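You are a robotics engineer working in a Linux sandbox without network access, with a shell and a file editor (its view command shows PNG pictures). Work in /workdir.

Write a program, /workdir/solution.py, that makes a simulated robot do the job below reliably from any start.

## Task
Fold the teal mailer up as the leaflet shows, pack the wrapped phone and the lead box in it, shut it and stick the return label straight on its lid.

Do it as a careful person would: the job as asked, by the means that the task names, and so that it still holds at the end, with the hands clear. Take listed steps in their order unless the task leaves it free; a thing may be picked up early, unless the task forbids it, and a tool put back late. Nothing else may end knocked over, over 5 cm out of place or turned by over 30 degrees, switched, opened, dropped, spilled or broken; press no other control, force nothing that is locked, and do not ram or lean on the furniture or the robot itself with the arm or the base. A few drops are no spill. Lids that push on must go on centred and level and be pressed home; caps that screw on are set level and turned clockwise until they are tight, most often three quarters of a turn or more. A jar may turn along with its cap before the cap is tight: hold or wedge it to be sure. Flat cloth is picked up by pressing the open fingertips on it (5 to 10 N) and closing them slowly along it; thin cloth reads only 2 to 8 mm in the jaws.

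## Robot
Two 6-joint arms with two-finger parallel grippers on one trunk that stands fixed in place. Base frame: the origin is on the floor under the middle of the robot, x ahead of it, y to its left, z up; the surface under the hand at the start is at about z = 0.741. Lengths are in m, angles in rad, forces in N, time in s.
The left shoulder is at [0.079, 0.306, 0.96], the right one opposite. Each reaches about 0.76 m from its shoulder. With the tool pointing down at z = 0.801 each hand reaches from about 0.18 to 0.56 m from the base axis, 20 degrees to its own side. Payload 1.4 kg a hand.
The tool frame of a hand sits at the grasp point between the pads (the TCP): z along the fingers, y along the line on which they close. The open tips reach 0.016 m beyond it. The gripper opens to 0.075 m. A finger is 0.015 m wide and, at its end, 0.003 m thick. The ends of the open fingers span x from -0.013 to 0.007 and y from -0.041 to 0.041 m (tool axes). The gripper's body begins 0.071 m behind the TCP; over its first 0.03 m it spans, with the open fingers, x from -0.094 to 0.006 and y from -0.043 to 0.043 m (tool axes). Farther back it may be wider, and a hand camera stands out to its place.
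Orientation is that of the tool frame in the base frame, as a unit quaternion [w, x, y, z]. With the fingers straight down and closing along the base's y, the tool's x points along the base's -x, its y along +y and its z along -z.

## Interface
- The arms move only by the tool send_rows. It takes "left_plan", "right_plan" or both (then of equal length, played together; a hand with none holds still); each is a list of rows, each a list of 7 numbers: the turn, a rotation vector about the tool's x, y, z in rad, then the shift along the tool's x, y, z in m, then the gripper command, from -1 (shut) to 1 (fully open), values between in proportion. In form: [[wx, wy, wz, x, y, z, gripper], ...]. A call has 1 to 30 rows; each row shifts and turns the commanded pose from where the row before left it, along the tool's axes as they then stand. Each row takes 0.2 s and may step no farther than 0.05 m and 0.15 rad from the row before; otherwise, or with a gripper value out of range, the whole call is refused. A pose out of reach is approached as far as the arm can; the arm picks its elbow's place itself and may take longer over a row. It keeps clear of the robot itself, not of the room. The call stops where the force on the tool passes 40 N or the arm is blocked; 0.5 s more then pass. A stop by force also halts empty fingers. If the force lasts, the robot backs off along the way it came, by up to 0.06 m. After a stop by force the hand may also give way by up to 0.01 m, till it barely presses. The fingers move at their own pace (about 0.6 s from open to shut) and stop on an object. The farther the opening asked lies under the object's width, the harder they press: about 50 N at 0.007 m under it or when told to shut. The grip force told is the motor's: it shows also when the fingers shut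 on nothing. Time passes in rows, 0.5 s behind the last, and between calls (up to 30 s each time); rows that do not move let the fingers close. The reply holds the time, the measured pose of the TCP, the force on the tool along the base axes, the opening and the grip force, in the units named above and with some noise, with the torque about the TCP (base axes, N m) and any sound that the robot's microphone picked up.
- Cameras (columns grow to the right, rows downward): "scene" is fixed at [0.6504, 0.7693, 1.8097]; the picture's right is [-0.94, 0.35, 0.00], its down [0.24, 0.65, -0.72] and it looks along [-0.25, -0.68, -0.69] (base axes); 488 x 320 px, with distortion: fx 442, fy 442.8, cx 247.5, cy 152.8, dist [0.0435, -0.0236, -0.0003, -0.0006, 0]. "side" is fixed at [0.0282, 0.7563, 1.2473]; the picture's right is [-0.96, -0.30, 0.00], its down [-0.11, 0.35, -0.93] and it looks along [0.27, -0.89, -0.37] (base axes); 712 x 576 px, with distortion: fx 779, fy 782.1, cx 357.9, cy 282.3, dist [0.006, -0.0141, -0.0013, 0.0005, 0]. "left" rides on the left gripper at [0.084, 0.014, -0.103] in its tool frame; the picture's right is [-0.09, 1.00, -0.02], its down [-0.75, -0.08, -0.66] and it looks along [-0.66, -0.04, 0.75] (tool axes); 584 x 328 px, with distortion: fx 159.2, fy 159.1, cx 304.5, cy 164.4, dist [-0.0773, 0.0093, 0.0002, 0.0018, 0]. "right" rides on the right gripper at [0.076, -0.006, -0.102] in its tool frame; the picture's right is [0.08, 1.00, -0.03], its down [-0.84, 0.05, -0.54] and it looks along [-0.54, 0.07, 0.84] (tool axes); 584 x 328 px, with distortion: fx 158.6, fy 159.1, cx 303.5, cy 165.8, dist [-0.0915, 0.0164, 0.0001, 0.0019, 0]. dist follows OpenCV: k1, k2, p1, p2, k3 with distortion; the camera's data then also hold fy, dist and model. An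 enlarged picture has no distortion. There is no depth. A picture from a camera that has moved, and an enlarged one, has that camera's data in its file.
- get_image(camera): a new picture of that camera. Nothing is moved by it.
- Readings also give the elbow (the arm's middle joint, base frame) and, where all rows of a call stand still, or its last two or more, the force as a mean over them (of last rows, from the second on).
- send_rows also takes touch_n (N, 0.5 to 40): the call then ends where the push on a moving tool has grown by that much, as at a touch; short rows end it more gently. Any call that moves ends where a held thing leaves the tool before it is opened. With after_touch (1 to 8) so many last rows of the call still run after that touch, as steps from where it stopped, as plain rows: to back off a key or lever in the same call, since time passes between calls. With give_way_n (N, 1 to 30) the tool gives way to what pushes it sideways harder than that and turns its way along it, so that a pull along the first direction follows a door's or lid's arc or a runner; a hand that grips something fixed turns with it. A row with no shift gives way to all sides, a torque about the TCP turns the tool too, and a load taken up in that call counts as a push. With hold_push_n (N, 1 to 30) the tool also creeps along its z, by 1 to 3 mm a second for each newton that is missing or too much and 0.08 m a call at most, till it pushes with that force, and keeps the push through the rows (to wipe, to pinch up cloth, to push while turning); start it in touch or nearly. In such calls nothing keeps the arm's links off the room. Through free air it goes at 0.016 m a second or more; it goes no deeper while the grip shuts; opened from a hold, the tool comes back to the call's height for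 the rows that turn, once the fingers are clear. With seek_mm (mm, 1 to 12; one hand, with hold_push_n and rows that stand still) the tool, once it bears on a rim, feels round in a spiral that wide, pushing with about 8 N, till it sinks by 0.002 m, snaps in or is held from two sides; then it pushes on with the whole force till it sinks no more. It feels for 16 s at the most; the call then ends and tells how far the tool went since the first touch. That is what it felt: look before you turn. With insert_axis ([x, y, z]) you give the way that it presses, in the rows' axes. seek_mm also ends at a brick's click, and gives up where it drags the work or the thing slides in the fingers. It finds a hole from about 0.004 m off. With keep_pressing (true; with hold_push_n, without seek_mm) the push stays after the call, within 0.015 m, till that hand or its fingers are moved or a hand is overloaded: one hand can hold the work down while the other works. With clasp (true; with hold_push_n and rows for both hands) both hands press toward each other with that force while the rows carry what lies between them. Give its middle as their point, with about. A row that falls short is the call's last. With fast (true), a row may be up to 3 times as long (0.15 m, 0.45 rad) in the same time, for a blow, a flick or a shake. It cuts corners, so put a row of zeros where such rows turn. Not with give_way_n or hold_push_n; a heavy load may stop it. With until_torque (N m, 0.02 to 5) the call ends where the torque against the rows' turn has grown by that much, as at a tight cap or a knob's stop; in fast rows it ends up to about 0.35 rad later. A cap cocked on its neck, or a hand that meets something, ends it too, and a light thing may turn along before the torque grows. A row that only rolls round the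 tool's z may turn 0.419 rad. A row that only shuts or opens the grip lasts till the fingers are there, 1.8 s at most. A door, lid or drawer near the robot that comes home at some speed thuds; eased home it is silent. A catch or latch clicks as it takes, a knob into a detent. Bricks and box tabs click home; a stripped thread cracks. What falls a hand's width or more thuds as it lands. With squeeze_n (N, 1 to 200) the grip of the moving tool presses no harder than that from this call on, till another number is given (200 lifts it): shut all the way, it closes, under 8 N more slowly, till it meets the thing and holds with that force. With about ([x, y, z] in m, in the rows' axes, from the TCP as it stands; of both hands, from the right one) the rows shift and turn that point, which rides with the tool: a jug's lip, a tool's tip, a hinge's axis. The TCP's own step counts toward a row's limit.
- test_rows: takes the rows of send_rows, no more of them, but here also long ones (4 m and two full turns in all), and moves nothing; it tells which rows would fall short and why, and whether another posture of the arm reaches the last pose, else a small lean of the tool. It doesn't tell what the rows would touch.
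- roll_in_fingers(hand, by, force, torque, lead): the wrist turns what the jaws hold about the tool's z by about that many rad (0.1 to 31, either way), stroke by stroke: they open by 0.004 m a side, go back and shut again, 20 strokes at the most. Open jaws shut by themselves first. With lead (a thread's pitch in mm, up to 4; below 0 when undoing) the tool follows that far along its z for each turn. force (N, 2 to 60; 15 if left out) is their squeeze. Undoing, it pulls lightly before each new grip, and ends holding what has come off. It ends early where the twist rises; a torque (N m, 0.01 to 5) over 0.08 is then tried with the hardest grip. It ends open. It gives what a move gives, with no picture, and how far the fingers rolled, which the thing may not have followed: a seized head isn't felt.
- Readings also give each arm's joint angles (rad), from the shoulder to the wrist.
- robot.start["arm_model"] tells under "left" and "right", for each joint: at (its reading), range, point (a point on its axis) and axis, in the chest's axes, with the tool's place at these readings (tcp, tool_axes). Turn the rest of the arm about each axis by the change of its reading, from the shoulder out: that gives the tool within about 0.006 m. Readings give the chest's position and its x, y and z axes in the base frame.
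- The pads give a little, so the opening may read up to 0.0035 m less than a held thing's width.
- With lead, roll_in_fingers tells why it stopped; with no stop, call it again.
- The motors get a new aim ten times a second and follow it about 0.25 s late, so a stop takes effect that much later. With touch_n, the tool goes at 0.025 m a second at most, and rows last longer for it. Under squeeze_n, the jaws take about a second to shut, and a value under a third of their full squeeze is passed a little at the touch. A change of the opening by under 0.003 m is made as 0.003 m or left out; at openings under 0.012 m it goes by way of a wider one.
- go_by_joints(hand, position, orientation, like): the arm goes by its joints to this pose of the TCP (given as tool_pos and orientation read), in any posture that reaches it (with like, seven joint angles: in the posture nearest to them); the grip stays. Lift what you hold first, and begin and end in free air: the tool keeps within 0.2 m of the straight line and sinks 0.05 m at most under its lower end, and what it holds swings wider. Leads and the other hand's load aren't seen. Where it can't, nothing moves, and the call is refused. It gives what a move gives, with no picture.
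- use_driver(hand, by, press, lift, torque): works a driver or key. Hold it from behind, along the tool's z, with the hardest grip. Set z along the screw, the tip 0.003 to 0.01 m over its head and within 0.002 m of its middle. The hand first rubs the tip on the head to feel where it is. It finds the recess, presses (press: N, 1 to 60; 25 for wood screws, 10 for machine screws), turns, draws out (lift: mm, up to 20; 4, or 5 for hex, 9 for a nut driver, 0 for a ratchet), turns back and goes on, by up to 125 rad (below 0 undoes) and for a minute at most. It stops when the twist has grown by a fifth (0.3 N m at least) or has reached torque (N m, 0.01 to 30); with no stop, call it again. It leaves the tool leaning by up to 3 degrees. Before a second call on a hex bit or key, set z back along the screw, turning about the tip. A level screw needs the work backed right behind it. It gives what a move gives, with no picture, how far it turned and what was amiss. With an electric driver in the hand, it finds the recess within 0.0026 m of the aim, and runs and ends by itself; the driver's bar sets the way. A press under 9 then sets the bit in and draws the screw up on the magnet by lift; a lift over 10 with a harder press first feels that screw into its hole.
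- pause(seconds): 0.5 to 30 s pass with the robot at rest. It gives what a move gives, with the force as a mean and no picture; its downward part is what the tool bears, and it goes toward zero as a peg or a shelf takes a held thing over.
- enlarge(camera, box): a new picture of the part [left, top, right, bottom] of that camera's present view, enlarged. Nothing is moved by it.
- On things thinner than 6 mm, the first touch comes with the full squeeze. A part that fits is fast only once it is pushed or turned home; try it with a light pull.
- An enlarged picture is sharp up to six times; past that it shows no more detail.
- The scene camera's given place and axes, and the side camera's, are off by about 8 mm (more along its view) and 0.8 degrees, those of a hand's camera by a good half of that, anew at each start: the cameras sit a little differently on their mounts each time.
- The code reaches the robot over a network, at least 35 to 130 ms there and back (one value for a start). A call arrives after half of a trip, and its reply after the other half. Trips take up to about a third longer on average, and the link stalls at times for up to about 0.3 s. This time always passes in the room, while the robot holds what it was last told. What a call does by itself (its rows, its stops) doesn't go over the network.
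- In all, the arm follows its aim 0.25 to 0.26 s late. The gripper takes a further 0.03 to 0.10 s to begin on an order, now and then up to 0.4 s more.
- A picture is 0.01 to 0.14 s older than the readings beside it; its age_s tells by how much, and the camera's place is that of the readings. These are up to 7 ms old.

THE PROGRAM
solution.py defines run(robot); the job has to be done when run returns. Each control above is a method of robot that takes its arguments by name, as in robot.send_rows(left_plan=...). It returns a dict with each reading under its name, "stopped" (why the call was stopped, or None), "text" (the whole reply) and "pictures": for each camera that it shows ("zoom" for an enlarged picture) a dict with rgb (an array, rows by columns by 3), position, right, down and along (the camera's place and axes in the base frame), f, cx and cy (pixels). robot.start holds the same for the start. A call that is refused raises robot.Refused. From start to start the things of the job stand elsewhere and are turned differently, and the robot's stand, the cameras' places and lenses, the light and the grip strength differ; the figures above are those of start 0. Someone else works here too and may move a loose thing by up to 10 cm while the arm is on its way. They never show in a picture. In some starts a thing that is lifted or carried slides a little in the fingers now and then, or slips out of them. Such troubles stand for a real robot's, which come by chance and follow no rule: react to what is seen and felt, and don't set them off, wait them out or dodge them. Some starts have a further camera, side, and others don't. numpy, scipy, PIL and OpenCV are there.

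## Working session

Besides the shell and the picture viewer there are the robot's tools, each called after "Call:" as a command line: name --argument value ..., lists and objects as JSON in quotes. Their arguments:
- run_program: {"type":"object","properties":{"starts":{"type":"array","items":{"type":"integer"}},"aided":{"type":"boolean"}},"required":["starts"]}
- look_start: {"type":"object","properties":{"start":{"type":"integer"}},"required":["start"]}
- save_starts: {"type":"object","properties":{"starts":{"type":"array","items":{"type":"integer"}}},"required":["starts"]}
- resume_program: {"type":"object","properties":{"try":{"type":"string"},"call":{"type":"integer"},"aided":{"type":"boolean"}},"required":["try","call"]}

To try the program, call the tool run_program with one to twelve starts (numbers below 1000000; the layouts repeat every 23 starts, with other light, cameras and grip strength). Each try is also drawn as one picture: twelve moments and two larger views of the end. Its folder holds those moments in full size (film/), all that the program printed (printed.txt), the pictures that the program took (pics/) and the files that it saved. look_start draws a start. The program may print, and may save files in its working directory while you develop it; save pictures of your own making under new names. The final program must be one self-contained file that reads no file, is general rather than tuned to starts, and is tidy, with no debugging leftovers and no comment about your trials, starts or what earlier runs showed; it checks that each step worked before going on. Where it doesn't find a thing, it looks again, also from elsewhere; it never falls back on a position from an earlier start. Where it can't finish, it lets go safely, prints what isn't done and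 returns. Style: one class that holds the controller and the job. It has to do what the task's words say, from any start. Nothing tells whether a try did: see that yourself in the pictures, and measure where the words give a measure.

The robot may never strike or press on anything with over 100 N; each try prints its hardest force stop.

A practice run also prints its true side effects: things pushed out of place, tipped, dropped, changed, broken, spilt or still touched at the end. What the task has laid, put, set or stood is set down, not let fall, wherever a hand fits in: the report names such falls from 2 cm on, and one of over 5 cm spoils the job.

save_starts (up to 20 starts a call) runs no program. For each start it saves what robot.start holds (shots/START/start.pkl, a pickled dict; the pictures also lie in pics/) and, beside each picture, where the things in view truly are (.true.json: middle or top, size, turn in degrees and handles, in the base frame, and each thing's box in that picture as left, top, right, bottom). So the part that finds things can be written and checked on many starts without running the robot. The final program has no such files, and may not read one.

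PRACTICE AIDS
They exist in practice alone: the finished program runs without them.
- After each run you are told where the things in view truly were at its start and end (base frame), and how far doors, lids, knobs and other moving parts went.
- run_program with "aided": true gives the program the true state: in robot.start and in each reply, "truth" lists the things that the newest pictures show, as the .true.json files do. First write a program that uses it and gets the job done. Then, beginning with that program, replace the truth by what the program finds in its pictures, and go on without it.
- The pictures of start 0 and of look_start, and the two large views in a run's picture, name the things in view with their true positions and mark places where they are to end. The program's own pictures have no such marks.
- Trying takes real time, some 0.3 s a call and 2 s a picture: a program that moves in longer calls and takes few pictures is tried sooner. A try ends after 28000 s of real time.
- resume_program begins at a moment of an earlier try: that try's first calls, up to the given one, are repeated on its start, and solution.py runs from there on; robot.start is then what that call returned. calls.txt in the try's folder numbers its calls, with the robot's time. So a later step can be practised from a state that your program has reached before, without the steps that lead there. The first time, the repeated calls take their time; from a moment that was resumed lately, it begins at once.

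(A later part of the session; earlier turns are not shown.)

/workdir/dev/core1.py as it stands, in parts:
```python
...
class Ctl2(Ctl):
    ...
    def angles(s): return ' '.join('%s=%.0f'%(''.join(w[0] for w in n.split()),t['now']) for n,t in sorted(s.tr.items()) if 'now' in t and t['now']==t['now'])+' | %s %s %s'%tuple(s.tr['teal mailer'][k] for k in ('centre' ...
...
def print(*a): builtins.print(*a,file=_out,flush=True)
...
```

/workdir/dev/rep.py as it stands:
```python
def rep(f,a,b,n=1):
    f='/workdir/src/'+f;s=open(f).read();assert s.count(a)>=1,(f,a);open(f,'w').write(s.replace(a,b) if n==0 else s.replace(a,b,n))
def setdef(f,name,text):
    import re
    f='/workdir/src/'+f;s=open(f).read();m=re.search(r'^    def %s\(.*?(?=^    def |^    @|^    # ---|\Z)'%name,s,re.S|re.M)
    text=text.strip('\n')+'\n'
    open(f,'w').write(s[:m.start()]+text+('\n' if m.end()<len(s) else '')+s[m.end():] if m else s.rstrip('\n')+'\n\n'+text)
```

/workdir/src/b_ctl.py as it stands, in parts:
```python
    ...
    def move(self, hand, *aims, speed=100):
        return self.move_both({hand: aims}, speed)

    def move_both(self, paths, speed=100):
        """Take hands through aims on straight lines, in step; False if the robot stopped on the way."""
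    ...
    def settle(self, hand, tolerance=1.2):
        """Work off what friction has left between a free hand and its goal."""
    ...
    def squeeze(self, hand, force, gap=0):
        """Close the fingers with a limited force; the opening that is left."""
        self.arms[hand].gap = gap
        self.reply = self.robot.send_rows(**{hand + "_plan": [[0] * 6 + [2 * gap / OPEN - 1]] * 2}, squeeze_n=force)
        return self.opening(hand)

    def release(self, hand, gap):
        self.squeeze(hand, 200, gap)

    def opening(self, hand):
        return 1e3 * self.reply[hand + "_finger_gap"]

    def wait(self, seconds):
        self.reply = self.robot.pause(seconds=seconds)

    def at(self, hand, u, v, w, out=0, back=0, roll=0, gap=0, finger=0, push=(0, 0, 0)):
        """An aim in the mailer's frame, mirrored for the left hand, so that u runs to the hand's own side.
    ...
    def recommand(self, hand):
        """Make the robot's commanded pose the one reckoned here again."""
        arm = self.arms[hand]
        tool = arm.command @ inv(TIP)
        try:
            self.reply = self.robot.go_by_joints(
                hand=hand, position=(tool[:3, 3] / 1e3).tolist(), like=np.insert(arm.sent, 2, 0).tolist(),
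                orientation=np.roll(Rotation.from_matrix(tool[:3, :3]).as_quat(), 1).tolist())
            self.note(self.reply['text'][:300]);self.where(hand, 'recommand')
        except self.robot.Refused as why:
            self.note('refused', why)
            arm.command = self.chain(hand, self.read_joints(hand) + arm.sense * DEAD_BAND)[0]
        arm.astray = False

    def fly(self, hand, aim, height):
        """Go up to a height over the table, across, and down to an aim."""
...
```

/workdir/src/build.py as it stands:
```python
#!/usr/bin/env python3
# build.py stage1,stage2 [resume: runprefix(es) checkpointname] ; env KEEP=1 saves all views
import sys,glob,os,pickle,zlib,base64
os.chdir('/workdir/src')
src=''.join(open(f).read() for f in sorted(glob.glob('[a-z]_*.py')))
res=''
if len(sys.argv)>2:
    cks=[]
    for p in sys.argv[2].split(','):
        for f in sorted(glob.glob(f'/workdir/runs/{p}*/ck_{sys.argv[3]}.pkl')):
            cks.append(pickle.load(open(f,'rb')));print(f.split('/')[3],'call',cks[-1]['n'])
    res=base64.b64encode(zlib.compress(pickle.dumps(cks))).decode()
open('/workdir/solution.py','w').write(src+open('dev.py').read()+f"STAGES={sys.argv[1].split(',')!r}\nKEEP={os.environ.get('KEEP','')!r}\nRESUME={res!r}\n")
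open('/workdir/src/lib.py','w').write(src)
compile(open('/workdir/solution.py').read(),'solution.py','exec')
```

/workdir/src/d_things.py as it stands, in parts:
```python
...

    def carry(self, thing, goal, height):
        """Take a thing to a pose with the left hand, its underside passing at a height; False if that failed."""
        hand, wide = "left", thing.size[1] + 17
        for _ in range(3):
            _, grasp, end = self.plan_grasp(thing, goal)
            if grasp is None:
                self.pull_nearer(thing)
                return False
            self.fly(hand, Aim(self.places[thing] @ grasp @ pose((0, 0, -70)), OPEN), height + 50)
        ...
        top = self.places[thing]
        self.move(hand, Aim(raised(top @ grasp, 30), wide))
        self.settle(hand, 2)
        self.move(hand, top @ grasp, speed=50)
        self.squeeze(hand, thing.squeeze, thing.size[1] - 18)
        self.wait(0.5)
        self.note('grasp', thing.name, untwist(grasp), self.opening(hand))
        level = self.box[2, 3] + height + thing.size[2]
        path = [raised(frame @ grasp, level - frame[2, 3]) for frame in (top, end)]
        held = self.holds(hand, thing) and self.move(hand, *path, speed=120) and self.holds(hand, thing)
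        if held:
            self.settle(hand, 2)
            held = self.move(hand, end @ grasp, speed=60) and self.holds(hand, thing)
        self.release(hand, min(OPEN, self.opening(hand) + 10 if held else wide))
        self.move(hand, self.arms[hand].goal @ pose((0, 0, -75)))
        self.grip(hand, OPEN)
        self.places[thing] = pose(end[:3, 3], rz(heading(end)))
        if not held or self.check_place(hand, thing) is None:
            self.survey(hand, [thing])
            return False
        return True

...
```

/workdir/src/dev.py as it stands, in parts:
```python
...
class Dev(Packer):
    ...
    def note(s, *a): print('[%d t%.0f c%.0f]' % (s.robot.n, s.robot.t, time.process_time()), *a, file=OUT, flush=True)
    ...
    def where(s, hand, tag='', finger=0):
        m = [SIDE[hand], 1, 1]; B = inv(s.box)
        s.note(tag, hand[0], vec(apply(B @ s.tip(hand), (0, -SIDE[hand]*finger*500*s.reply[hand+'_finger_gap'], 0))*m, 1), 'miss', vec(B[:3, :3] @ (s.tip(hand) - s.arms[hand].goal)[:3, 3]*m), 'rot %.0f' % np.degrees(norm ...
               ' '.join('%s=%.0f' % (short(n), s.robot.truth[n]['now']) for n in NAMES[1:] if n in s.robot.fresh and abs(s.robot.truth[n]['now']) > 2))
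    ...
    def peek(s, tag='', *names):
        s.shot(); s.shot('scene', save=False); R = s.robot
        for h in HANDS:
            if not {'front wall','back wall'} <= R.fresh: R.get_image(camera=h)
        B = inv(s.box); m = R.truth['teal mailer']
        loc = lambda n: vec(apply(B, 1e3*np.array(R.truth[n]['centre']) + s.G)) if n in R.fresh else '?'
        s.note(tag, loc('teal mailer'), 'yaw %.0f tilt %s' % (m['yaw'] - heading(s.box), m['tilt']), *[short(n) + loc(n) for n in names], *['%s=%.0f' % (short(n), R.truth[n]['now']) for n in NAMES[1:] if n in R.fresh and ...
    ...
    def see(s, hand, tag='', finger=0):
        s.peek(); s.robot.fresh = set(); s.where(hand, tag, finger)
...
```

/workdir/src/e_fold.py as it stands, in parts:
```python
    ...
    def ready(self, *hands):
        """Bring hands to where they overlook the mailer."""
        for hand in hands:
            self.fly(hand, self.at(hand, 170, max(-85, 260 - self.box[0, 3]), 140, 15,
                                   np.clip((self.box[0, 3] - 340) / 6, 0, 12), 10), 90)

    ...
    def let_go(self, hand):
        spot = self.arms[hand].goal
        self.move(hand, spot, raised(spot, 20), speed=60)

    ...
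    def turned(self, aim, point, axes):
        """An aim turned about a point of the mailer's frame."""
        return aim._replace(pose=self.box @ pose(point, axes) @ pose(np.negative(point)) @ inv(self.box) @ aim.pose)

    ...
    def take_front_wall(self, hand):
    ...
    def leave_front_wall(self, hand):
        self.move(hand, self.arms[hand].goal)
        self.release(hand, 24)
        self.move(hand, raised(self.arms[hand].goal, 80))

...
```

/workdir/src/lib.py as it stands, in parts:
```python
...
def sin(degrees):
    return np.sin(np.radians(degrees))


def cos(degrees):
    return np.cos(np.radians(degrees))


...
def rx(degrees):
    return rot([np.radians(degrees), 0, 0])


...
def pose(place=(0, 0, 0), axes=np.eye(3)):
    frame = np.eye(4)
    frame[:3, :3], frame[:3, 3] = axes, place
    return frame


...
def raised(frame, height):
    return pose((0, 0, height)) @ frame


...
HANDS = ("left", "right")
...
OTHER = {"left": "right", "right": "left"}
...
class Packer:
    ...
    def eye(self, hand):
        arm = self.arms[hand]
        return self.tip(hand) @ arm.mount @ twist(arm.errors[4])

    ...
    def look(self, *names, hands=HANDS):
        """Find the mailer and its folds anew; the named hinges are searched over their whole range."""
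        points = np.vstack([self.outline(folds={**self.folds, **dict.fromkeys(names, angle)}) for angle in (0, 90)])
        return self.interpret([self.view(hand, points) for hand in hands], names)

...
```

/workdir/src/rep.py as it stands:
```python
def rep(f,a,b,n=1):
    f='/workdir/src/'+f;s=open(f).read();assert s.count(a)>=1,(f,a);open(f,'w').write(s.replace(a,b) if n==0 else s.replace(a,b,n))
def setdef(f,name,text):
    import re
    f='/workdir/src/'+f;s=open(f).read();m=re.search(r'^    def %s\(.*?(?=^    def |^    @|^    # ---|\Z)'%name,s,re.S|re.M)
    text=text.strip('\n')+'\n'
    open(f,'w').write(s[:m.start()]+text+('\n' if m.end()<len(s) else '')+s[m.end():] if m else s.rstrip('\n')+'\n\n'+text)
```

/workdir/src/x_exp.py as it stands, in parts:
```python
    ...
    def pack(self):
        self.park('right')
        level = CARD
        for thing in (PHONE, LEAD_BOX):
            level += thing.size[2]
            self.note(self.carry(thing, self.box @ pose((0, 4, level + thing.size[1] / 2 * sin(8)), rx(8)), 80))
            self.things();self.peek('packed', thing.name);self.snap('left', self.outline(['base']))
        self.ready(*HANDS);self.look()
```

View /workdir/runs/078_start14/film.png

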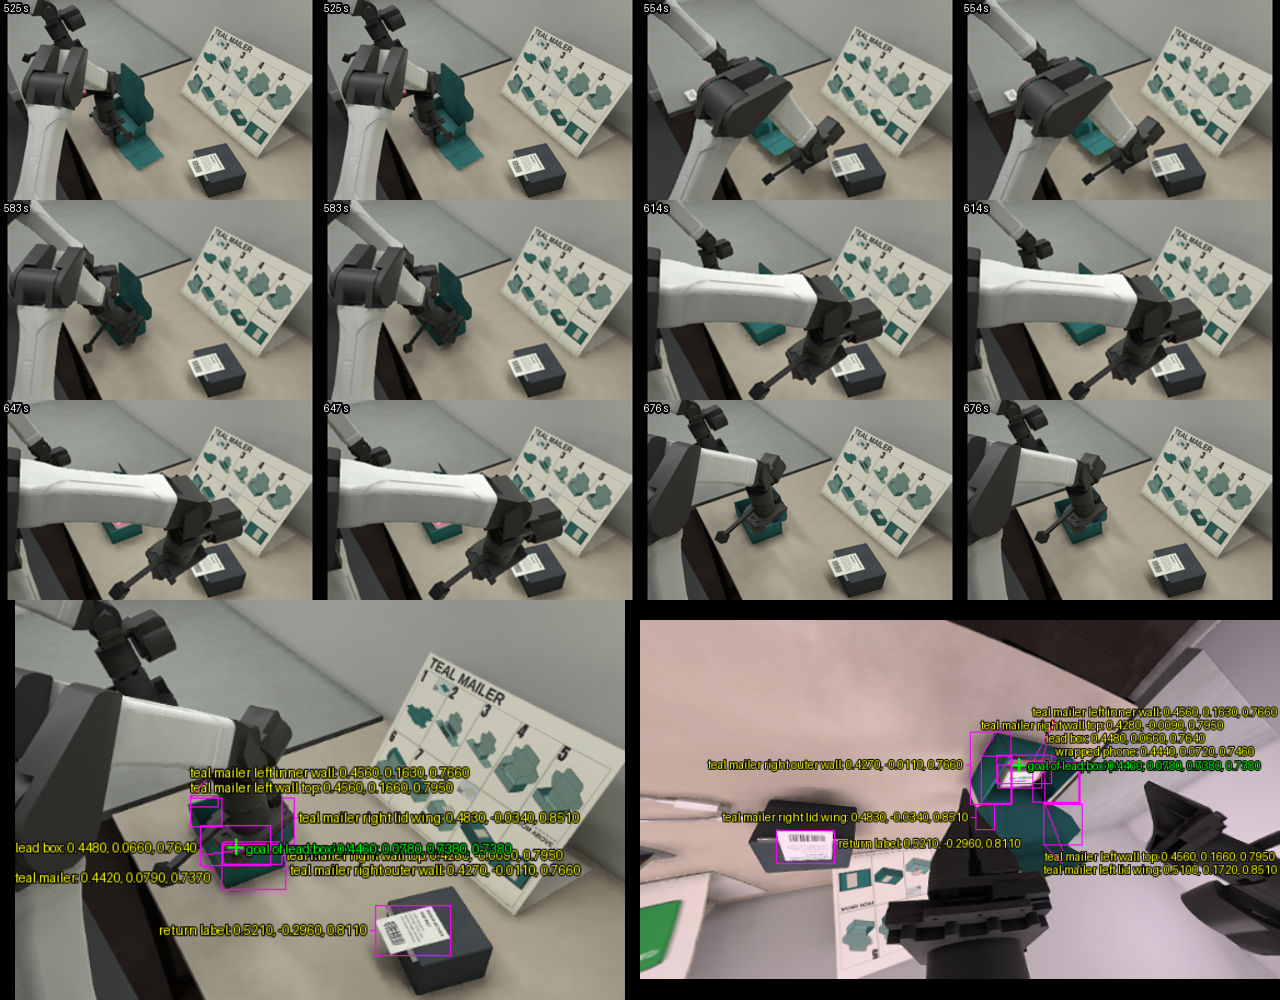

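```bash
cd /workdir/src; python3 - <<'E'
from rep import *
rep('b_ctl.py',"            self.note(self.reply['text'][:300]);self.where(hand, 'recommand')\n","")
rep('d_things.py',"def carry(self, thing, goal, height):","def carry(self, thing, goal, height, slant=np.eye(4)):")
rep('d_things.py',"for frame in (top, end)]","for frame in (top, slant @ end)]")
rep('d_things.py',"""self.opening(hand) + 10 if held else wide))
        self.move(hand, self.arms[hand].goal @ pose((0, 0, -75)))
""","""self.opening(hand) + 8 if held else wide))
        self.move(hand, raised(slant @ self.arms[hand].goal, 80))
""")
rep('x_exp.py',"self.box @ pose((0, 4, level + thing.size[1] / 2 * sin(8)), rx(8)), 80","self.box @ pose((0, 7, level + thing.size[1] / 2 * sin(6)), rx(6)), 80, self.box @ pose((0, -28, 0), rx(6)) @ inv(self.box)")
setdef('e_fold.py','fold_wings','''
    def fold_wings(self):
        """Fold both wings at once, so that the hands' pushes cancel, and pinch them against the lid."""
        def finger(hand, angle, radius=38, gap=None):
            depth = radius * sin(angle)
            gap = gap or max(14, depth + 10)
            aim = self.at(hand, 86 + radius * cos(angle), 58 - min(depth, gap), 110, 52, 0, 90, gap, -1)
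            return self.turned(aim, (0, 56, 58), rx(8))

        def both(*steps, speed=40):
            self.move_both({hand: [finger(hand, *step) for step in steps] for hand in HANDS}, speed)
            self.peek();self.robot.fresh=set();[self.where(h, str(steps[-1]), -1) for h in HANDS]

        for hand in HANDS:
            self.move(hand, self.at(hand, 165, 20, 120, 45, 5, 90, 14), self.at(hand, 160, 80, 110, 52, 0, 90, 14))
        both((-35, 48), (0,))
        both((20,), (40,))
        both((65,), (90,))
        both((110,), (130,))
        both((140, 42, 13), speed=20)
        self.wait(3)
        both((140, 42, 50), (90, 50, 70), (45, 75, 70))
        self.move_both({hand: [self.at(hand, 165, 20, 120, 45, 5, 90, 50)] for hand in HANDS})
        self.ready(*HANDS)
        self.folds.update({"left lid wing": 90, "right lid wing": 90})
        self.look("lid", "left lid wing", "right lid wing")
''')
E
./build.py sr,pack,fold_wings 074_start14,074_start3 sl
../dev/T <<'E'
j=dry('074_start3','sl',445,70,-92,fw=88,bw=88,low=90,lwt=90,liw=90,row=90,rwt=90,riw=90,lfe=90,lbe=90,rfe=90,rbe=90)
j.ready(*HANDS);j.fold_wings()
E
```

```text
074_start14 call 311
074_start3 call 313
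  l [124  58 111] f/lW-1 
  r [124  58 111] f/rW-1 Traceback (most recent call last):
  File "/workdir/src/tmp0.py", line 3, in <module>
    j.ready(*HANDS);j.fold_wings()
                    ~~~~~~~~~~~~^^
  File "/workdir/src/lib.py", line 1296, in fold_wings
    both((-35, 48), (0,))
    ~~~~^^^^^^^^^^^^^^^^^
  File "/workdir/src/lib.py", line 1292, in both
    self.peek();self.robot.fresh=set();[self.where(h, str(steps[-1]), -1) for h in HANDS]
                ^^^^^^^^^^
AttributeError: 'Dry' object has no attribute 'robot'
```

Call:
resume_program --try "074_start14" --call 311 --aided true

```text
start 14: the program ran to its end; ended at 715 s after 148 calls; force stops 0; side effects: none; picture: runs/079_start14/film.png
truly, at the start (base frame, m): teal mailer middle [0.36, -0.04, 0.737], turned -100.0 degrees; wrapped phone middle [0.601, 0.161, 0.744], turned -140.0 degrees; teal mailer inside top [0.364, -0.041, 0.738], turned -100.0 degrees; lead box middle [0.392, 0.243, 0.745], turned -154.0 degrees; return label middle [0.521, -0.296, 0.811], turned -110.0 degrees; teal mailer left front ear middle [0.297, 0.085, 0.737], turned to -0.0 degrees (shut 90.0, open 0.0); teal mailer right outer wall middle [0.339, -0.159, 0.737], turned to -0.0 degrees (shut 90.0, open 0.0); teal mailer right front ear middle [0.258, -0.137, 0.737], turned to -0.0 degrees (shut 90.0, open 0.0); teal mailer left wall top middle [0.386, 0.109, 0.737], turned to 0.0 degrees (shut 90.0, open 0.0); teal mailer right wall top middle [0.334, -0.189, 0.737], turned to 0.0 degrees (shut 90.0, open 0.0); teal mailer left outer wall middle [0.381, 0.078, 0.737], turned to -0.0 degrees (shut 90.0, open 0.0); teal mailer left inner wall middle [0.391, 0.139, 0.737], turned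 to 0.0 degrees (shut 90.0, open 0.0); teal mailer front wall middle [0.277, -0.026, 0.737], turned to 0.0 degrees (shut 90.0, open 0.0); teal mailer right inner wall middle [0.329, -0.22, 0.737], turned to 0.0 degrees (shut 90.0, open 0.0); teal mailer right back ear middle [0.423, -0.166, 0.737], turned to 0.0 degrees (shut 90.0, open 0.0); teal mailer back wall middle [0.444, -0.055, 0.737], turned to -0.0 degrees (shut 90.0, open 0.0)
truly, at the end (base frame, m): teal mailer middle [0.371, 0.062, 0.737], turned -98.0 degrees; wrapped phone middle [0.372, 0.069, 0.746], turned 82.0 degrees; teal mailer inside top [0.375, 0.061, 0.738], turned -98.0 degrees; lead box middle [0.37, 0.065, 0.764], turned -98.0 degrees; return label middle [0.521, -0.296, 0.811], turned -110.0 degrees; teal mailer right lid wing middle [0.407, -0.049, 0.851], turned to 1.3 degrees (shut 90.0, open 0.0); teal mailer left lid wing middle [0.431, 0.157, 0.851], turned to 19.9 degrees (shut 90.0, open 0.0); teal mailer right wall top middle [0.358, -0.026, 0.795], turned to 88.7 degrees (shut 90.0, open 0.0); teal mailer left wall top middle [0.384, 0.15, 0.795], turned to 87.6 degrees (shut 90.0, open 0.0); teal mailer right outer wall middle [0.358, -0.028, 0.766], turned to 89.6 degrees (shut 90.0, open 0.0); teal mailer right inner wall middle [0.359, -0.023, 0.766], turned to 91.6 degrees (shut 90.0, open 0.0); teal mailer right front ear middle [0.327, -0.021, 0.764], turned to 89.5 degrees (shut 90.0, open 0.0); teal mailer right back ear middle [0.389, -0.03, 0.763], turned to 89.5 degrees (shut 90.0, open 0.0); teal mailer left outer wall middle [0.384, 0.152, 0.766], turned to 89.5 degrees (shut 90.0, open 0.0); teal mailer left inner wall middle [0.384, 0.147, 0.766], turned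 to 91.7 degrees (shut 90.0, open 0.0); teal mailer left back ear middle [0.415, 0.145, 0.763], turned to 89.5 degrees (shut 90.0, open 0.0)
truly, parts that move: teal mailer left front ear turns from 90 (shut) to 0 (open) degrees: -0 at the start, -0 to 89.5 on the way, 89.5 at the end; teal mailer right outer wall turns from 90 (shut) to 0 (open) degrees: -0 at the start, -0 to 90.4 on the way, 89.6 at the end; teal mailer right front ear turns from 90 (shut) to 0 (open) degrees: -0 at the start, -0 to 90 on the way, 89.5 at the end; teal mailer left wall top turns from 90 (shut) to 0 (open) degrees: 0 at the start, 0 to 87.7 on the way, 87.6 at the end; teal mailer right wall top turns from 90 (shut) to 0 (open) degrees: 0 at the start, 0 to 101.8 on the way, 88.7 at the end; teal mailer left outer wall turns from 90 (shut) to 0 (open) degrees: -0 at the start, -0 to 89.5 on the way, 89.5 at the end; teal mailer left inner wall turns from 90 (shut) to 0 (open) degrees: 0 at the start, 0 to 91.7 on the way, 91.7 at the end; teal mailer front wall turns from 90 (shut) to 0 (open) degrees: 0 at the start, 0 to 89.2 on the way, 89.2 at the end
```

```bash
cd /workdir; rm -f view/a.png; rm runs/079*/s03[0-7]*; dev/L 60 5 300 | cut -c1-170 | sed -n '/pinch/p;/checkpoint sr/,$p'
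```

```text
[353 t577 c1] pinch r (85.5,-8.6,22.2) miss (-6,-5,-4) rot 1 F (2,-1,-0) gap 6.2
[373 t600 c2] == checkpoint sr call 373
[383 t616 c2] grasp wrapped phone [  0.    0.  -12.    3.1   0.    0. ] 58.0
[392 t633 c2] True
[392 t633 c2] things wrap (442,71) -91 err (-1,-1) -0 lead (306,372) -90 err (0,1) 1
[394 t633 c2] packed (0,-0,0) yaw 1 tilt 0 wp(-6,-1,9) fw=89 bw=89 lW=18
[403 t649 c3] grasp lead box [  0.    0.  -15.    0.    3.1   0. ] 40.300000000000004
[412 t667 c3] True
[412 t667 c3] things wrap (442,71) -91 err (-1,-1) -0 lead (440,67) 90 err (-2,-2) 1
[414 t667 c3] packed (0,-0,0) yaw 1 tilt 0 lb(-2,-2,27) fw=89 bw=89 lW=18
[419 t674 c3] look 513 0.62 [444.  66.] -91.2 err [1. 1.] -0.2 tilt 0 fw=88 bw=88 lW=20(18)
[420 t675 c3] == checkpoint pack call 420
[427 t688 c3]  (1,-1,0) yaw 0 tilt 0 l=5 lW=18 rW=7
[427 t688 c3] (0,) l (123.8,49.4,103.2) miss (-0,-1,-7) rot 1 F (1,5,-1) gap 14.0
[427 t688 c3] (0,) r (125.1,53.9,107.3) miss (1,3,-3) rot 1 F (-1,5,-0) gap 13.0
[432 t690 c3]  (-0,-37,0) yaw -5 tilt 0 lW=21
[432 t690 c3] (40,) l (114.9,26.2,102.2) miss (-0,-1,-4) rot 1 F (0,1,-1) gap 34.1
[432 t690 c3] (40,) r (116.8,24.8,102.5) miss (2,-2,-4) rot 1 F (-1,4,-0) gap 34.6
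[437 t692 c3]  (8,-69,0) yaw -7 tilt 0 bw=91 lW=20
[437 t692 c3] (90,) l (85.6,11.0,99.5) miss (-0,-2,-5) rot 1 F (1,3,-1) gap 47.6
[437 t692 c3] (90,) r (86.5,10.9,104.8) miss (1,-2,0) rot 0 F (1,-3,1) gap 48.6
[442 t694 c4]  (9,-69,0) yaw -7 tilt 0 bw=91 lW=20
[442 t694 c4] (130,) l (61.9,21.6,101.5) miss (0,-1,-4) rot 1 F (1,-3,0) gap 38.5
[442 t694 c4] (130,) r (60.7,22.1,108.3) miss (-1,0,3) rot 0 F (2,-5,1) gap 39.5
[447 t696 c4]  (9,-69,0) yaw -7 tilt 0 bw=91 lW=20
[447 t696 c4] (140, 42, 13) l (53.7,37.7,106.2) miss (-0,-0,-2) rot 0 F (1,-3,0) gap 12.5
[447 t696 c4] (140, 42, 13) r (54.6,37.3,108.7) miss (1,-0,1) rot 0 F (2,-5,0) gap 13.3
[453 t704 c4]  (9,-69,0) yaw -7 tilt 0 lW=20
[453 t704 c4] (45, 75, 70) l (139.2,-3.0,100.2) miss (-0,-1,-2) rot 0 F (-2,-5,1) gap 69.7
[453 t704 c4] (45, 75, 70) r (140.8,-2.1,98.5) miss (2,-0,-4) rot 1 F (-1,2,-0) gap 70.2
[458 t712 c5] look 376 0.62 [374.  60.] -98.2 err [-0.  1.] -0.2 tilt 0 fw=91 bw=90 l=3 lW=20(20) rW=2(1)
[459 t715 c5] == checkpoint fold_wings call 459
```

View /workdir/view/a.png

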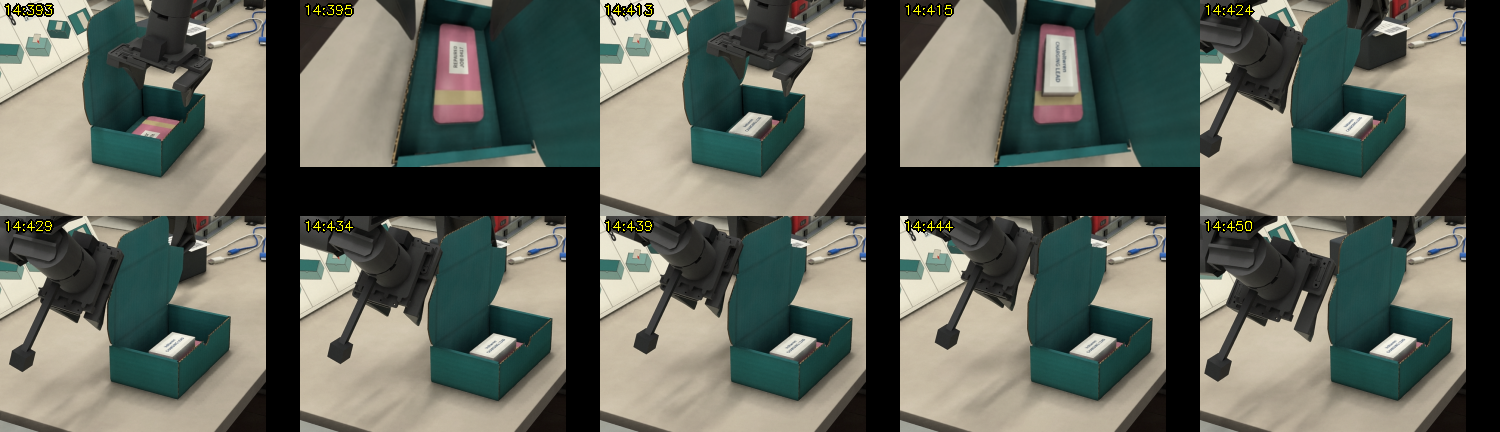

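```bash
cd /workdir/src; python3 - <<'E'
from rep import *
setdef('e_fold.py','fold_wings','''
    def fold_wing(self, hand):
        """Sweep a wing round with one finger, and pinch it toward the lid with the other behind that."""
        def finger(angle, radius=38, gap=None):
            depth = radius * sin(angle)
            gap = gap or max(14, depth + 10)
            aim = self.at(hand, 86 + radius * cos(angle), 58 - min(depth, gap), 112, 52, 0, 90, gap, -1)
            return self.turned(aim, (0, 56, 58), rx(5))

        self.take_front_wall(OTHER[hand])
        self.move(hand, self.at(hand, 165, 20, 120, 45, 5, 90, 14), self.at(hand, 160, 80, 110, 52, 0, 90, 14))
        for steps in ([(-35, 48), (0,)], [(20,), (40,)], [(65,), (90,)], [(110,), (130,)], [(140, 42, 13)]):
            self.move(hand, *[finger(*step) for step in steps], speed=35)
            self.see(hand, str(steps[-1]), -1)
        self.wait(3)
        self.move(hand, finger(140, 42, 50), finger(90, 50, 70), finger(45, 75, 70), speed=50)
        self.move(hand, self.at(hand, 165, 20, 120, 45, 5, 90, 50))
        self.leave_front_wall(OTHER[hand])
        self.ready(*HANDS)
        self.folds[hand + " lid wing"] = 90
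        self.look("lid", hand + " lid wing")

    def on_tuck(self, lid, tuck, radius, back, gap, finger=0):
        """An aim for the left hand on the tuck flap, were the lid and the flap folded by these angles."""
        v = 56 - 110 * sin(lid) - radius * sin(lid + tuck)
        w = 58 + 110 * cos(lid) + radius * cos(lid + tuck)
        return self.turned(self.at("left", 20, v, w, 30, 0, 90, gap, finger), (0, v, w), rx(back))

    def crease_tuck(self):
        """Pinch the tuck flap and bend it over while bearing down, so that the mailer stays put."""
        hand = "left"

        def pinch(lid, tuck, gap=0, radius=25):
            return self.on_tuck(lid, tuck, radius, lid + tuck, gap)

        lid = self.folds["lid"] + self.folds["back wall"] - 90
        self.fly(hand, pinch(lid, 0, 50, 70), 240)
        self.move(hand, pinch(lid, 0, 50), pinch(lid, 0, 13), speed=60)
        self.squeeze(hand, 20)
        self.move(hand, pinch(-8, 25), pinch(-16, 50), speed=40)
        self.see(hand, '50')
        self.move(hand, pinch(-22, 75), pinch(-26, 100), speed=40)
        self.see(hand, '100')
        self.move(hand, pinch(-15, 75), pinch(0, 56), speed=40)
        self.release(hand, 30)
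        self.move(hand, pinch(0, 56, 30, 75))
        self.see(hand, 'free')

    def shut_lid(self):
        """Pinch the tuck flap toward the lid, swing both down, let the flap go inside the front wall and press it home."""
        hand = "left"

        def wedge(lid, tuck, back, spare=0):
            return self.on_tuck(lid, tuck, 32, back, (32 * sin(tuck) + 1.5) / cos(back - lid) + spare, -1)

        self.fly(hand, wedge(0, 30, 0, 20), 230)
        self.move(hand, wedge(0, 70, 0, 10), wedge(5, 95, -3, 6), speed=30)
        self.see(hand, '95', -1)
        self.move(hand, wedge(10, 115, -5, 2), wedge(14, 135, -6), speed=30)
        self.see(hand, '135', -1)
        self.move(hand, *[wedge(lid, 135, lid - 22) for lid in (25, 40, 50)], speed=30)
        self.see(hand, 'l50', -1)
        self.move(hand, *[wedge(lid, 135, lid - 22) for lid in (62, 74)], speed=30)
        self.see(hand, 'l74', 1)

        def press(w, back, gap, force=0):
            return self.turned(self.at(hand, 20, -21, w, 30, 0, 90, gap, 1, (0, 0, -force)), (0, -21, w), rx(back))

        self.move(hand, press(80, 30, 36), press(76, 10, 55), speed=30)
        self.see(hand, 'open', 1)
        self.move(hand, press(60, 5, 55), press(60, 5, 55, 8), speed=20)
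        self.see(hand, 'press', 1)
        self.let_go(hand);self.wait(3)
        self.see(hand, 'free', 1)
''')
setdef('x_exp.py','wl',"    def wl(self): self.fold_wing('left')\n    def wr(self): self.fold_wing('right')")
E
./build.py wl,wr,crease_tuck,shut_lid 079 pack
../dev/T <<'E'
j=dry('074_start3','sl',445,66,-91,fw=88,bw=89,low=90,lwt=90,liw=90,row=90,rwt=90,riw=90,lfe=90,lbe=90,rfe=90,rbe=90)
j.ready(*HANDS)
for f in (j.wl,j.wr,j.crease_tuck,j.shut_lid): print(f.__name__);j.folds['lid']=0;j.lim=-20;f()
E
```

```text
079_start14 call 420
wl
  l [ 54  47 111] f/tf-10 
wr
  r [ 54  47 111] f/tf-10 
crease_tuck
  l [ 20  59 240] REACH4 
shut_lid
  l [ 20  59 230] REACH2 
  l [ 20  27 147] f/tf-10 
  l [ 20  26 136] f/tf-11 
```

Call:
resume_program --try "079_start14" --call 420 --aided true

```text
start 14: the program ran to its end; ended at 828 s after 143 calls; force stops 0; side effects: mailer lid is still touched; picture: runs/080_start14/film.png
truly, at the start (base frame, m): teal mailer middle [0.36, -0.04, 0.737], turned -100.0 degrees; wrapped phone middle [0.601, 0.161, 0.744], turned -140.0 degrees; teal mailer inside top [0.364, -0.041, 0.738], turned -100.0 degrees; lead box middle [0.392, 0.243, 0.745], turned -154.0 degrees; return label middle [0.521, -0.296, 0.811], turned -110.0 degrees; teal mailer left front ear middle [0.297, 0.085, 0.737], turned to -0.0 degrees (shut 90.0, open 0.0); teal mailer right outer wall middle [0.339, -0.159, 0.737], turned to -0.0 degrees (shut 90.0, open 0.0); teal mailer right front ear middle [0.258, -0.137, 0.737], turned to -0.0 degrees (shut 90.0, open 0.0); teal mailer left wall top middle [0.386, 0.109, 0.737], turned to 0.0 degrees (shut 90.0, open 0.0); teal mailer right wall top middle [0.334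, -0.189, 0.737], turned to 0.0 degrees (shut 90.0, open 0.0); teal mailer left outer wall middle [0.381, 0.078, 0.737], turned to -0.0 degrees (shut 90.0, open 0.0); teal mailer left inner wall middle [0.391, 0.139, 0.737], turned to 0.0 degrees (shut 90.0, open 0.0); teal mailer front wall middle [0.277, -0.026, 0.737], turned to 0.0 degrees (shut 90.0, open 0.0); teal mailer right inner wall middle [0.329, -0.22, 0.737], turned to 0.0 degrees (shut 90.0, open 0.0); teal mailer right back ear middle [0.423, -0.166, 0.737], turned to 0.0 degrees (shut 90.0, open 0.0); teal mailer back wall middle [0.444, -0.055, 0.737], turned to -0.0 degrees (shut 90.0, open 0.0)
truly, at the end (base frame, m): teal mailer middle [0.473, 0.078, 0.737], turned -84.0 degrees; wrapped phone middle [0.449, 0.084, 0.746], turned 98.0 degrees; lead box middle [0.446, 0.081, 0.764], turned -77.0 degrees; return label middle [0.521, -0.296, 0.811], turned -110.0 degrees; teal mailer tuck flap middle [0.396, 0.069, 0.82], turned to -4.4 degrees (shut 90.0, open 0.0); teal mailer front wall middle [0.418, 0.072, 0.765], turned to 89.8 degrees (shut 90.0, open 0.0); teal mailer lid middle [0.474, 0.078, 0.804], turned to 78.6 degrees (shut 90.0, open 0.0); teal mailer left lid wing middle [0.459, 0.16, 0.783], turned to 89.8 degrees (shut 90.0, open 0.0); teal mailer left wall top middle [0.463, 0.166, 0.795], turned to 87.6 degrees (shut 90.0, open 0.0); teal mailer left outer wall middle [0.463, 0.169, 0.766], turned to 89.5 degrees (shut 90.0, open 0.0); teal mailer right lid wing middle [0.478, -0.004, 0.783], turned to 91.7 degrees (shut 90.0, open 0.0); teal mailer right front ear middle [0.452, -0.013, 0.764], turned to 89.5 degrees (shut 90.0, open 0.0); teal mailer right wall top middle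 [0.483, -0.01, 0.795], turned to 88.6 degrees (shut 90.0, open 0.0); teal mailer back wall middle [0.528, 0.084, 0.766], turned to 91.3 degrees (shut 90.0, open 0.0); teal mailer right inner wall middle [0.483, -0.007, 0.766], turned to 91.5 degrees (shut 90.0, open 0.0); teal mailer right outer wall middle [0.484, -0.012, 0.766], turned to 89.6 degrees (shut 90.0, open 0.0)
truly, parts that move: teal mailer left front ear turns from 90 (shut) to 0 (open) degrees: -0 at the start, -0 to 89.5 on the way, 89.5 at the end; teal mailer right outer wall turns from 90 (shut) to 0 (open) degrees: -0 at the start, -0 to 90.4 on the way, 89.6 at the end; teal mailer right front ear turns from 90 (shut) to 0 (open) degrees: -0 at the start, -0 to 90 on the way, 89.5 at the end; teal mailer left wall top turns from 90 (shut) to 0 (open) degrees: 0 at the start, 0 to 87.7 on the way, 87.6 at the end; teal mailer right wall top turns from 90 (shut) to 0 (open) degrees: 0 at the start, 0 to 101.8 on the way, 88.6 at the end; teal mailer left outer wall turns from 90 (shut) to 0 (open) degrees: -0 at the start, -0 to 89.6 on the way, 89.5 at the end; teal mailer left inner wall turns from 90 (shut) to 0 (open) degrees: 0 at the start, 0 to 91.7 on the way, 91.7 at the end; teal mailer front wall turns from 90 (shut) to 0 (open) degrees: 0 at the start, 0 to 89.8 on the way, 89.8 at the end
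```

```bash
cd /workdir; rm -f view/a.png; dev/L 70 7 220 | cut -c1-150
```

```text
# 080_start14
[432 t694 c1]  (1,-1,0) yaw 0 tilt 0 fw=89 bw=89 lW=19
[432 t694 c1] (0,) l (123.1,53.5,106.9) miss (-1,-0,-5) rot 1 F (2,4,-1) gap 13.0
[437 t696 c1]  (1,-1,0) yaw 0 tilt 0 fw=89 l=3 lW=38
[437 t696 c1] (40,) l (117.2,30.7,105.2) miss (2,2,-5) rot 1 F (2,4,-1) gap 34.1
[442 t698 c1]  (1,-1,0) yaw 0 tilt 0 fw=89 l=2 lW=84
[442 t698 c1] (90,) l (90.6,16.1,103.3) miss (5,1,-5) rot 1 F (2,5,-1) gap 48.4
[447 t700 c1]  (2,-1,0) yaw 0 tilt 0 fw=89 lW=123
[447 t700 c1] (130,) l (65.5,23.1,104.9) miss (4,-1,-5) rot 1 F (1,-5,0) gap 39.5
[452 t702 c1]  (2,-1,0) yaw -1 tilt 0 fw=89 l=2 lW=157
[452 t702 c1] (140, 42, 13) l (60.7,41.0,106.7) miss (7,1,-4) rot 2 F (3,-4,1) gap 13.3
[463 t723 c2] look 561 0.66 [442.  63.] -91.8 err [-0.  1.] 0.2 tilt 0 fw=88(89) bw=91 lW=89(90)
[464 t725 c2] == checkpoint wl call 464
[477 t746 c2]  (-0,-6,0) yaw -0 tilt 0 fw=90 bw=90 lW=90 rW=4
[477 t746 c2] (0,) r (124.6,53.7,107.4) miss (1,-0,-5) rot 1 F (0,5,-0) gap 13.0
[480 t748 c2]  (-0,-6,0) yaw -0 tilt 0 fw=90 bw=90 lW=90 rW=24
[480 t748 c2] (40,) r (120.0,32.5,105.9) miss (5,4,-4) rot 1 F (-0,5,-1) gap 34.8
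[485 t750 c2]  (-0,-6,0) yaw -0 tilt 0 fw=90 l=3 rW=82
[485 t750 c2] (90,) r (90.1,16.3,106.8) miss (4,1,-2) rot 1 F (3,-3,1) gap 47.8
[490 t752 c2]  (-0,-6,0) yaw -0 tilt 0 fw=90 rW=123
[490 t752 c2] (130,) r (66.3,20.7,106.1) miss (5,-4,-4) rot 2 F (3,-4,0) gap 38.7
[495 t753 c2]  (-0,-5,0) yaw 1 tilt 0 fw=90 rW=161
[495 t753 c2] (140, 42, 13) r (61.1,38.9,107.0) miss (7,-1,-4) rot 2 F (3,-4,0) gap 13.8
[506 t774 c3] look 566 0.65 [438.  65.] -91.0 err [0. 1.] 0.0 tilt 0 fw=89(90) bw=91 lW=89(90) rW=91(92)
[507 t776 c3] == checkpoint wr call 507
[516 t788 c3]  (1,39,0) yaw -1 tilt 0 bw=91 l=7 tf=24 lW=90 rW=92
[516 t788 c3] 50 l (19.5,68.3,182.5) miss (-1,-4,-2) rot 1 F (-2,3,2) gap 1.3
[519 t792 c3]  (2,40,0) yaw -0 tilt 0 fw=90 bw=89 tf=77 lW=90 rW=92
[519 t792 c3] 100 l (18.2,81.4,171.2) miss (-2,1,7) rot 1 F (-1,-0,4) gap 1.3
[526 t797 c3]  (-1,37,0) yaw 1 tilt 0 fw=90 tf=38 lW=90 rW=92
[526 t797 c3] free l (20.6,-5.5,211.6) miss (1,1,2) rot 1 F (-1,2,-0) gap 30.4
[527 t798 c3] == checkpoint crease_tuck call 527
[532 t805 c3]  (-1,37,0) yaw 1 tilt 0 fw=90 bw=91 l=14 tf=36 lW=90 rW=92
[532 t805 c3] 95 l (17.2,19.5,170.3) miss (-3,5,9) rot 1 F (2,3,8) gap 40.0
  !! call 533 t808 ['left_plan'] STOP stopped in row 6 (left hand): the held thing left the tool
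[536 t808 c3]  (-1,36,0) yaw 1 tilt 0 fw=90 bw=91 l=32 tf=-10 lW=90 rW=92
[536 t808 c3] 135 l (14.1,8.3,156.2) miss (-6,-5,19) rot 2 F (2,-2,8) gap 25.2
[541 t812 c3]  (-3,59,5) yaw 1 tilt 5 fw=90 l=59 tf=-7 lW=90 rW=92
[541 t812 c3] l50 l (17.7,-17.4,103.0) miss (-2,8,6) rot 2 F (-0,4,-0) gap 25.2
[546 t814 c3]  (-4,56,10) yaw 1 tilt 11 fw=90 l=75 tf=-5 lW=90 rW=92
[546 t814 c3] l74 l (17.9,-14.1,85.5) miss (-2,5,5) rot 1 F (1,1,3) gap 25.2
[551 t818 c3]  (-10,39,0) yaw 7 tilt 0 fw=90 l=80 tf=-4 lW=90 rW=92
[551 t818 c3] open l (17.8,-14.0,78.7) miss (-2,7,2) rot 1 F (0,-2,2) gap 55.1
[556 t821 c4]  (-10,39,0) yaw 7 tilt 0 fw=90 l=88 tf=-15 lW=90 rW=92
[556 t821 c4] press l (18.5,-15.6,60.9) miss (-1,5,1) rot 1 F (1,-3,9) gap 55.1
[562 t826 c4]  (-10,39,0) yaw 7 tilt 0 fw=90 l=79 tf=-4 lW=90 rW=92
[562 t826 c4] free l (18.7,-17.1,81.3) miss (-1,4,1) rot 1 F (-0,0,-2) gap 54.9
[563 t828 c4] == checkpoint shut_lid call 563
```

View /workdir/view/a.png

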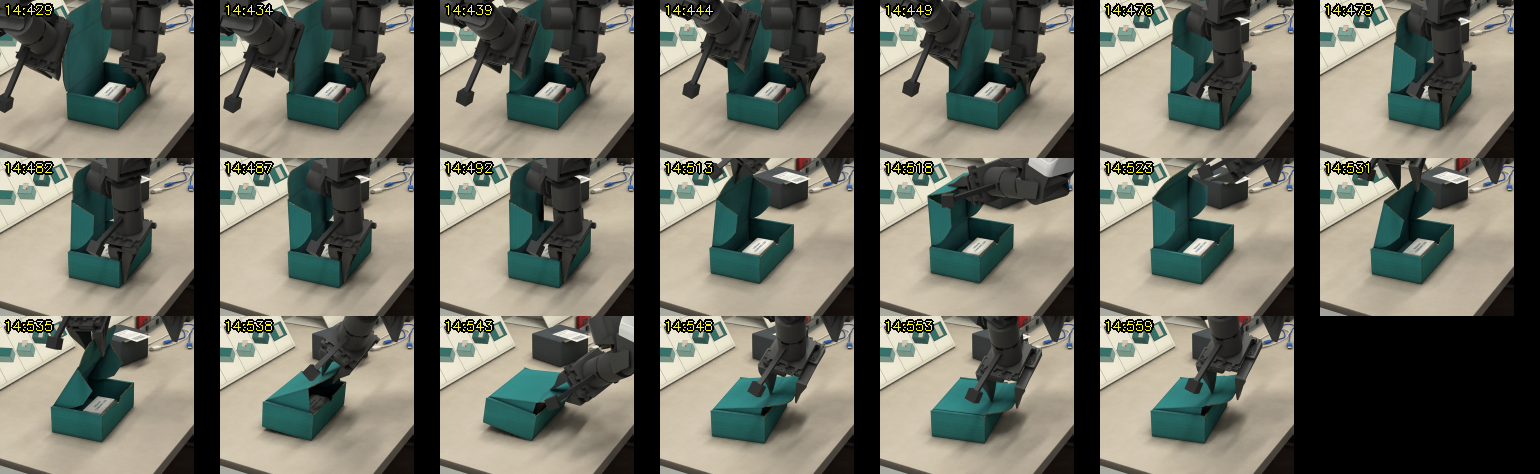

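```bash
cd /workdir/src; python3 - <<'E'
from rep import *
setdef('e_fold.py','on_tuck','''
    def on_tuck(self, lid, tuck, radius, back, gap, finger=0, push=(0, 0, 0)):
        """An aim for the left hand on the tuck flap, were the lid and the flap folded by these angles."""
        v = 56 - 110 * sin(lid) - radius * sin(lid + tuck)
        w = 58 + 110 * cos(lid) + radius * cos(lid + tuck)
        return self.turned(self.at("left", 15, v, w, 30, 0, 90, gap, finger, push), (0, v, w), rx(back))
''')
setdef('e_fold.py','crease_tuck','''
    def crease_tuck(self):
        """Pinch the tuck flap and bend it over while bearing down, so that the mailer stays put."""
        hand = "left"

        def pinch(lid, tuck, gap=0, radius=25, push=(0, 0, 0)):
            return self.on_tuck(lid, tuck, radius, lid + tuck, gap, 0, push)

        lid = self.folds["lid"] + self.folds["back wall"] - 90
        self.fly(hand, pinch(lid, 0, 50, 70), 240)
        self.move(hand, pinch(lid, 0, 50), pinch(lid, 0, 13), speed=60)
        self.squeeze(hand, 30)
        self.move(hand, pinch(-2, 0, push=(0, 0, -8)), pinch(-6, 25, push=(0, 1.5, -8)), pinch(-9, 50, push=(0, 1.5, -8)), speed=40)
        self.see(hand, '50')
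        self.move(hand, pinch(-12, 80, push=(0, 1.5, -8)), pinch(-14, 112, push=(0, 1.5, -8)), speed=40)
        self.wait(2)
        self.see(hand, '100')
        self.move(hand, pinch(-7, 85, push=(0, 1, -6)), pinch(0, 60), speed=40)
        self.release(hand, 30)
        self.move(hand, pinch(0, 60, 30, 75))
        self.ready(hand)
        self.folds["tuck flap"] = 60
        self.look("lid", "tuck flap")
''')
rep('e_fold.py','''        def wedge(lid, tuck, back, spare=0):
            return self.on_tuck(lid, tuck, 32, back, (32 * sin(tuck) + 1.5) / cos(back - lid) + spare, -1)

        self.fly(hand, wedge(0, 30, 0, 20), 230)
        self.move(hand, wedge(0, 70, 0, 10), wedge(5, 95, -3, 6), speed=30)
        self.see(hand, '95', -1)
        self.move(hand, wedge(10, 115, -5, 2), wedge(14, 135, -6), speed=30)
''','''        def wedge(lid, tuck, back, spare=0, force=3):
            return self.on_tuck(lid, tuck, 37, back, (37 * sin(tuck) + 1.5) / cos(back - lid) + spare, -1, (0, 0, -force))

        lid, tuck = self.folds["lid"] + self.folds["back wall"] - 90, self.folds["tuck flap"]
        self.fly(hand, wedge(lid, tuck - 25, 0, 25, 0), 220)
        self.settle(hand)
        self.move(hand, wedge(lid, tuck, 0, 12, 1), wedge(2, 95, -3, 5, 5), speed=30)
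        self.see(hand, '95', -1)
        self.move(hand, wedge(6, 115, -6, 1, 6), speed=30)
        self.see(hand, '115', -1)
        self.move(hand, wedge(14, 135, -6, 0, 4), speed=30)
''')
rep('e_fold.py',"self.at(hand, 20, -21, w, 30, 0, 90, gap, 1, (0, 0, -force)), (0, -21, w)","self.at(hand, 15, -15, w, 30, 0, 90, gap, 1, (0, 0, -force)), (0, -15, w)")
E
./build.py crease_tuck,shut_lid 080 wr
```

```text
080_start14 call 507
```

Call:
resume_program --try "080_start14" --call 507 --aided true

```text
start 14: the program ran to its end; ended at 842 s after 52 calls; force stops 0; side effects: mailer lid is still touched; picture: runs/081_start14/film.png
truly, at the start (base frame, m): teal mailer middle [0.36, -0.04, 0.737], turned -100.0 degrees; wrapped phone middle [0.601, 0.161, 0.744], turned -140.0 degrees; teal mailer inside top [0.364, -0.041, 0.738], turned -100.0 degrees; lead box middle [0.392, 0.243, 0.745], turned -154.0 degrees; return label middle [0.521, -0.296, 0.811], turned -110.0 degrees; teal mailer left front ear middle [0.297, 0.085, 0.737], turned to -0.0 degrees (shut 90.0, open 0.0); teal mailer right outer wall middle [0.339, -0.159, 0.737], turned to -0.0 degrees (shut 90.0, open 0.0); teal mailer right front ear middle [0.258, -0.137, 0.737], turned to -0.0 degrees (shut 90.0, open 0.0); teal mailer left wall top middle [0.386, 0.109, 0.737], turned to 0.0 degrees (shut 90.0, open 0.0); teal mailer right wall top middle [0.334, -0.189, 0.737], turned to 0.0 degrees (shut 90.0, open 0.0); teal mailer left outer wall middle [0.381, 0.078, 0.737], turned to -0.0 degrees (shut 90.0, open 0.0); teal mailer left inner wall middle [0.391, 0.139, 0.737], turned to 0.0 degrees (shut 90.0, open 0.0); teal mailer front wall middle [0.277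, -0.026, 0.737], turned to 0.0 degrees (shut 90.0, open 0.0); teal mailer right inner wall middle [0.329, -0.22, 0.737], turned to 0.0 degrees (shut 90.0, open 0.0); teal mailer right back ear middle [0.423, -0.166, 0.737], turned to 0.0 degrees (shut 90.0, open 0.0); teal mailer back wall middle [0.444, -0.055, 0.737], turned to -0.0 degrees (shut 90.0, open 0.0)
truly, at the end (base frame, m): teal mailer middle [0.428, 0.066, 0.737], turned -91.0 degrees; wrapped phone middle [0.435, 0.074, 0.746], turned 89.0 degrees; teal mailer inside top [0.432, 0.066, 0.738], turned -91.0 degrees; lead box middle [0.433, 0.07, 0.764], turned -91.0 degrees; return label middle [0.521, -0.296, 0.811], turned -110.0 degrees; teal mailer tuck flap middle [0.376, 0.067, 0.799], turned to 101.9 degrees (shut 90.0, open 0.0); teal mailer lid middle [0.43, 0.066, 0.81], turned to 72.8 degrees (shut 90.0, open 0.0); teal mailer front wall middle [0.372, 0.067, 0.765], turned to 89.6 degrees (shut 90.0, open 0.0); teal mailer left lid wing middle [0.424, 0.149, 0.789], turned to 89.8 degrees (shut 90.0, open 0.0); teal mailer left wall top middle [0.429, 0.155, 0.795], turned to 87.6 degrees (shut 90.0, open 0.0); teal mailer left outer wall middle [0.429, 0.157, 0.766], turned to 89.5 degrees (shut 90.0, open 0.0); teal mailer back wall middle [0.484, 0.066, 0.766], turned to 91.1 degrees (shut 90.0, open 0.0); teal mailer right lid wing middle [0.422, -0.015, 0.789], turned to 91.8 degrees (shut 90.0, open 0.0); teal mailer right wall top middle [0.427, -0.022, 0.795], turned to 88.6 degrees (shut 90.0, open 0.0); teal mailer right front ear middle [0.396, -0.022, 0.764], turned to 89.5 degrees (shut 90.0, open 0.0); teal mailer right inner wall middle [0.427, -0.02, 0.766], turned to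 91.5 degrees (shut 90.0, open 0.0)
truly, parts that move: teal mailer left front ear turns from 90 (shut) to 0 (open) degrees: -0 at the start, -0 to 89.5 on the way, 89.5 at the end; teal mailer right outer wall turns from 90 (shut) to 0 (open) degrees: -0 at the start, -0 to 89.6 on the way, 89.6 at the end; teal mailer right front ear turns from 90 (shut) to 0 (open) degrees: -0 at the start, -0 to 89.5 on the way, 89.5 at the end; teal mailer left wall top turns from 90 (shut) to 0 (open) degrees: 0 at the start, 0 to 87.6 on the way, 87.6 at the end; teal mailer right wall top turns from 90 (shut) to 0 (open) degrees: 0 at the start, 0 to 88.8 on the way, 88.6 at the end; teal mailer left outer wall turns from 90 (shut) to 0 (open) degrees: -0 at the start, -0 to 89.6 on the way, 89.5 at the end; teal mailer left inner wall turns from 90 (shut) to 0 (open) degrees: 0 at the start, 0 to 91.7 on the way, 91.7 at the end; teal mailer front wall turns from 90 (shut) to 0 (open) degrees: 0 at the start, 0 to 89.8 on the way, 89.6 at the end
```

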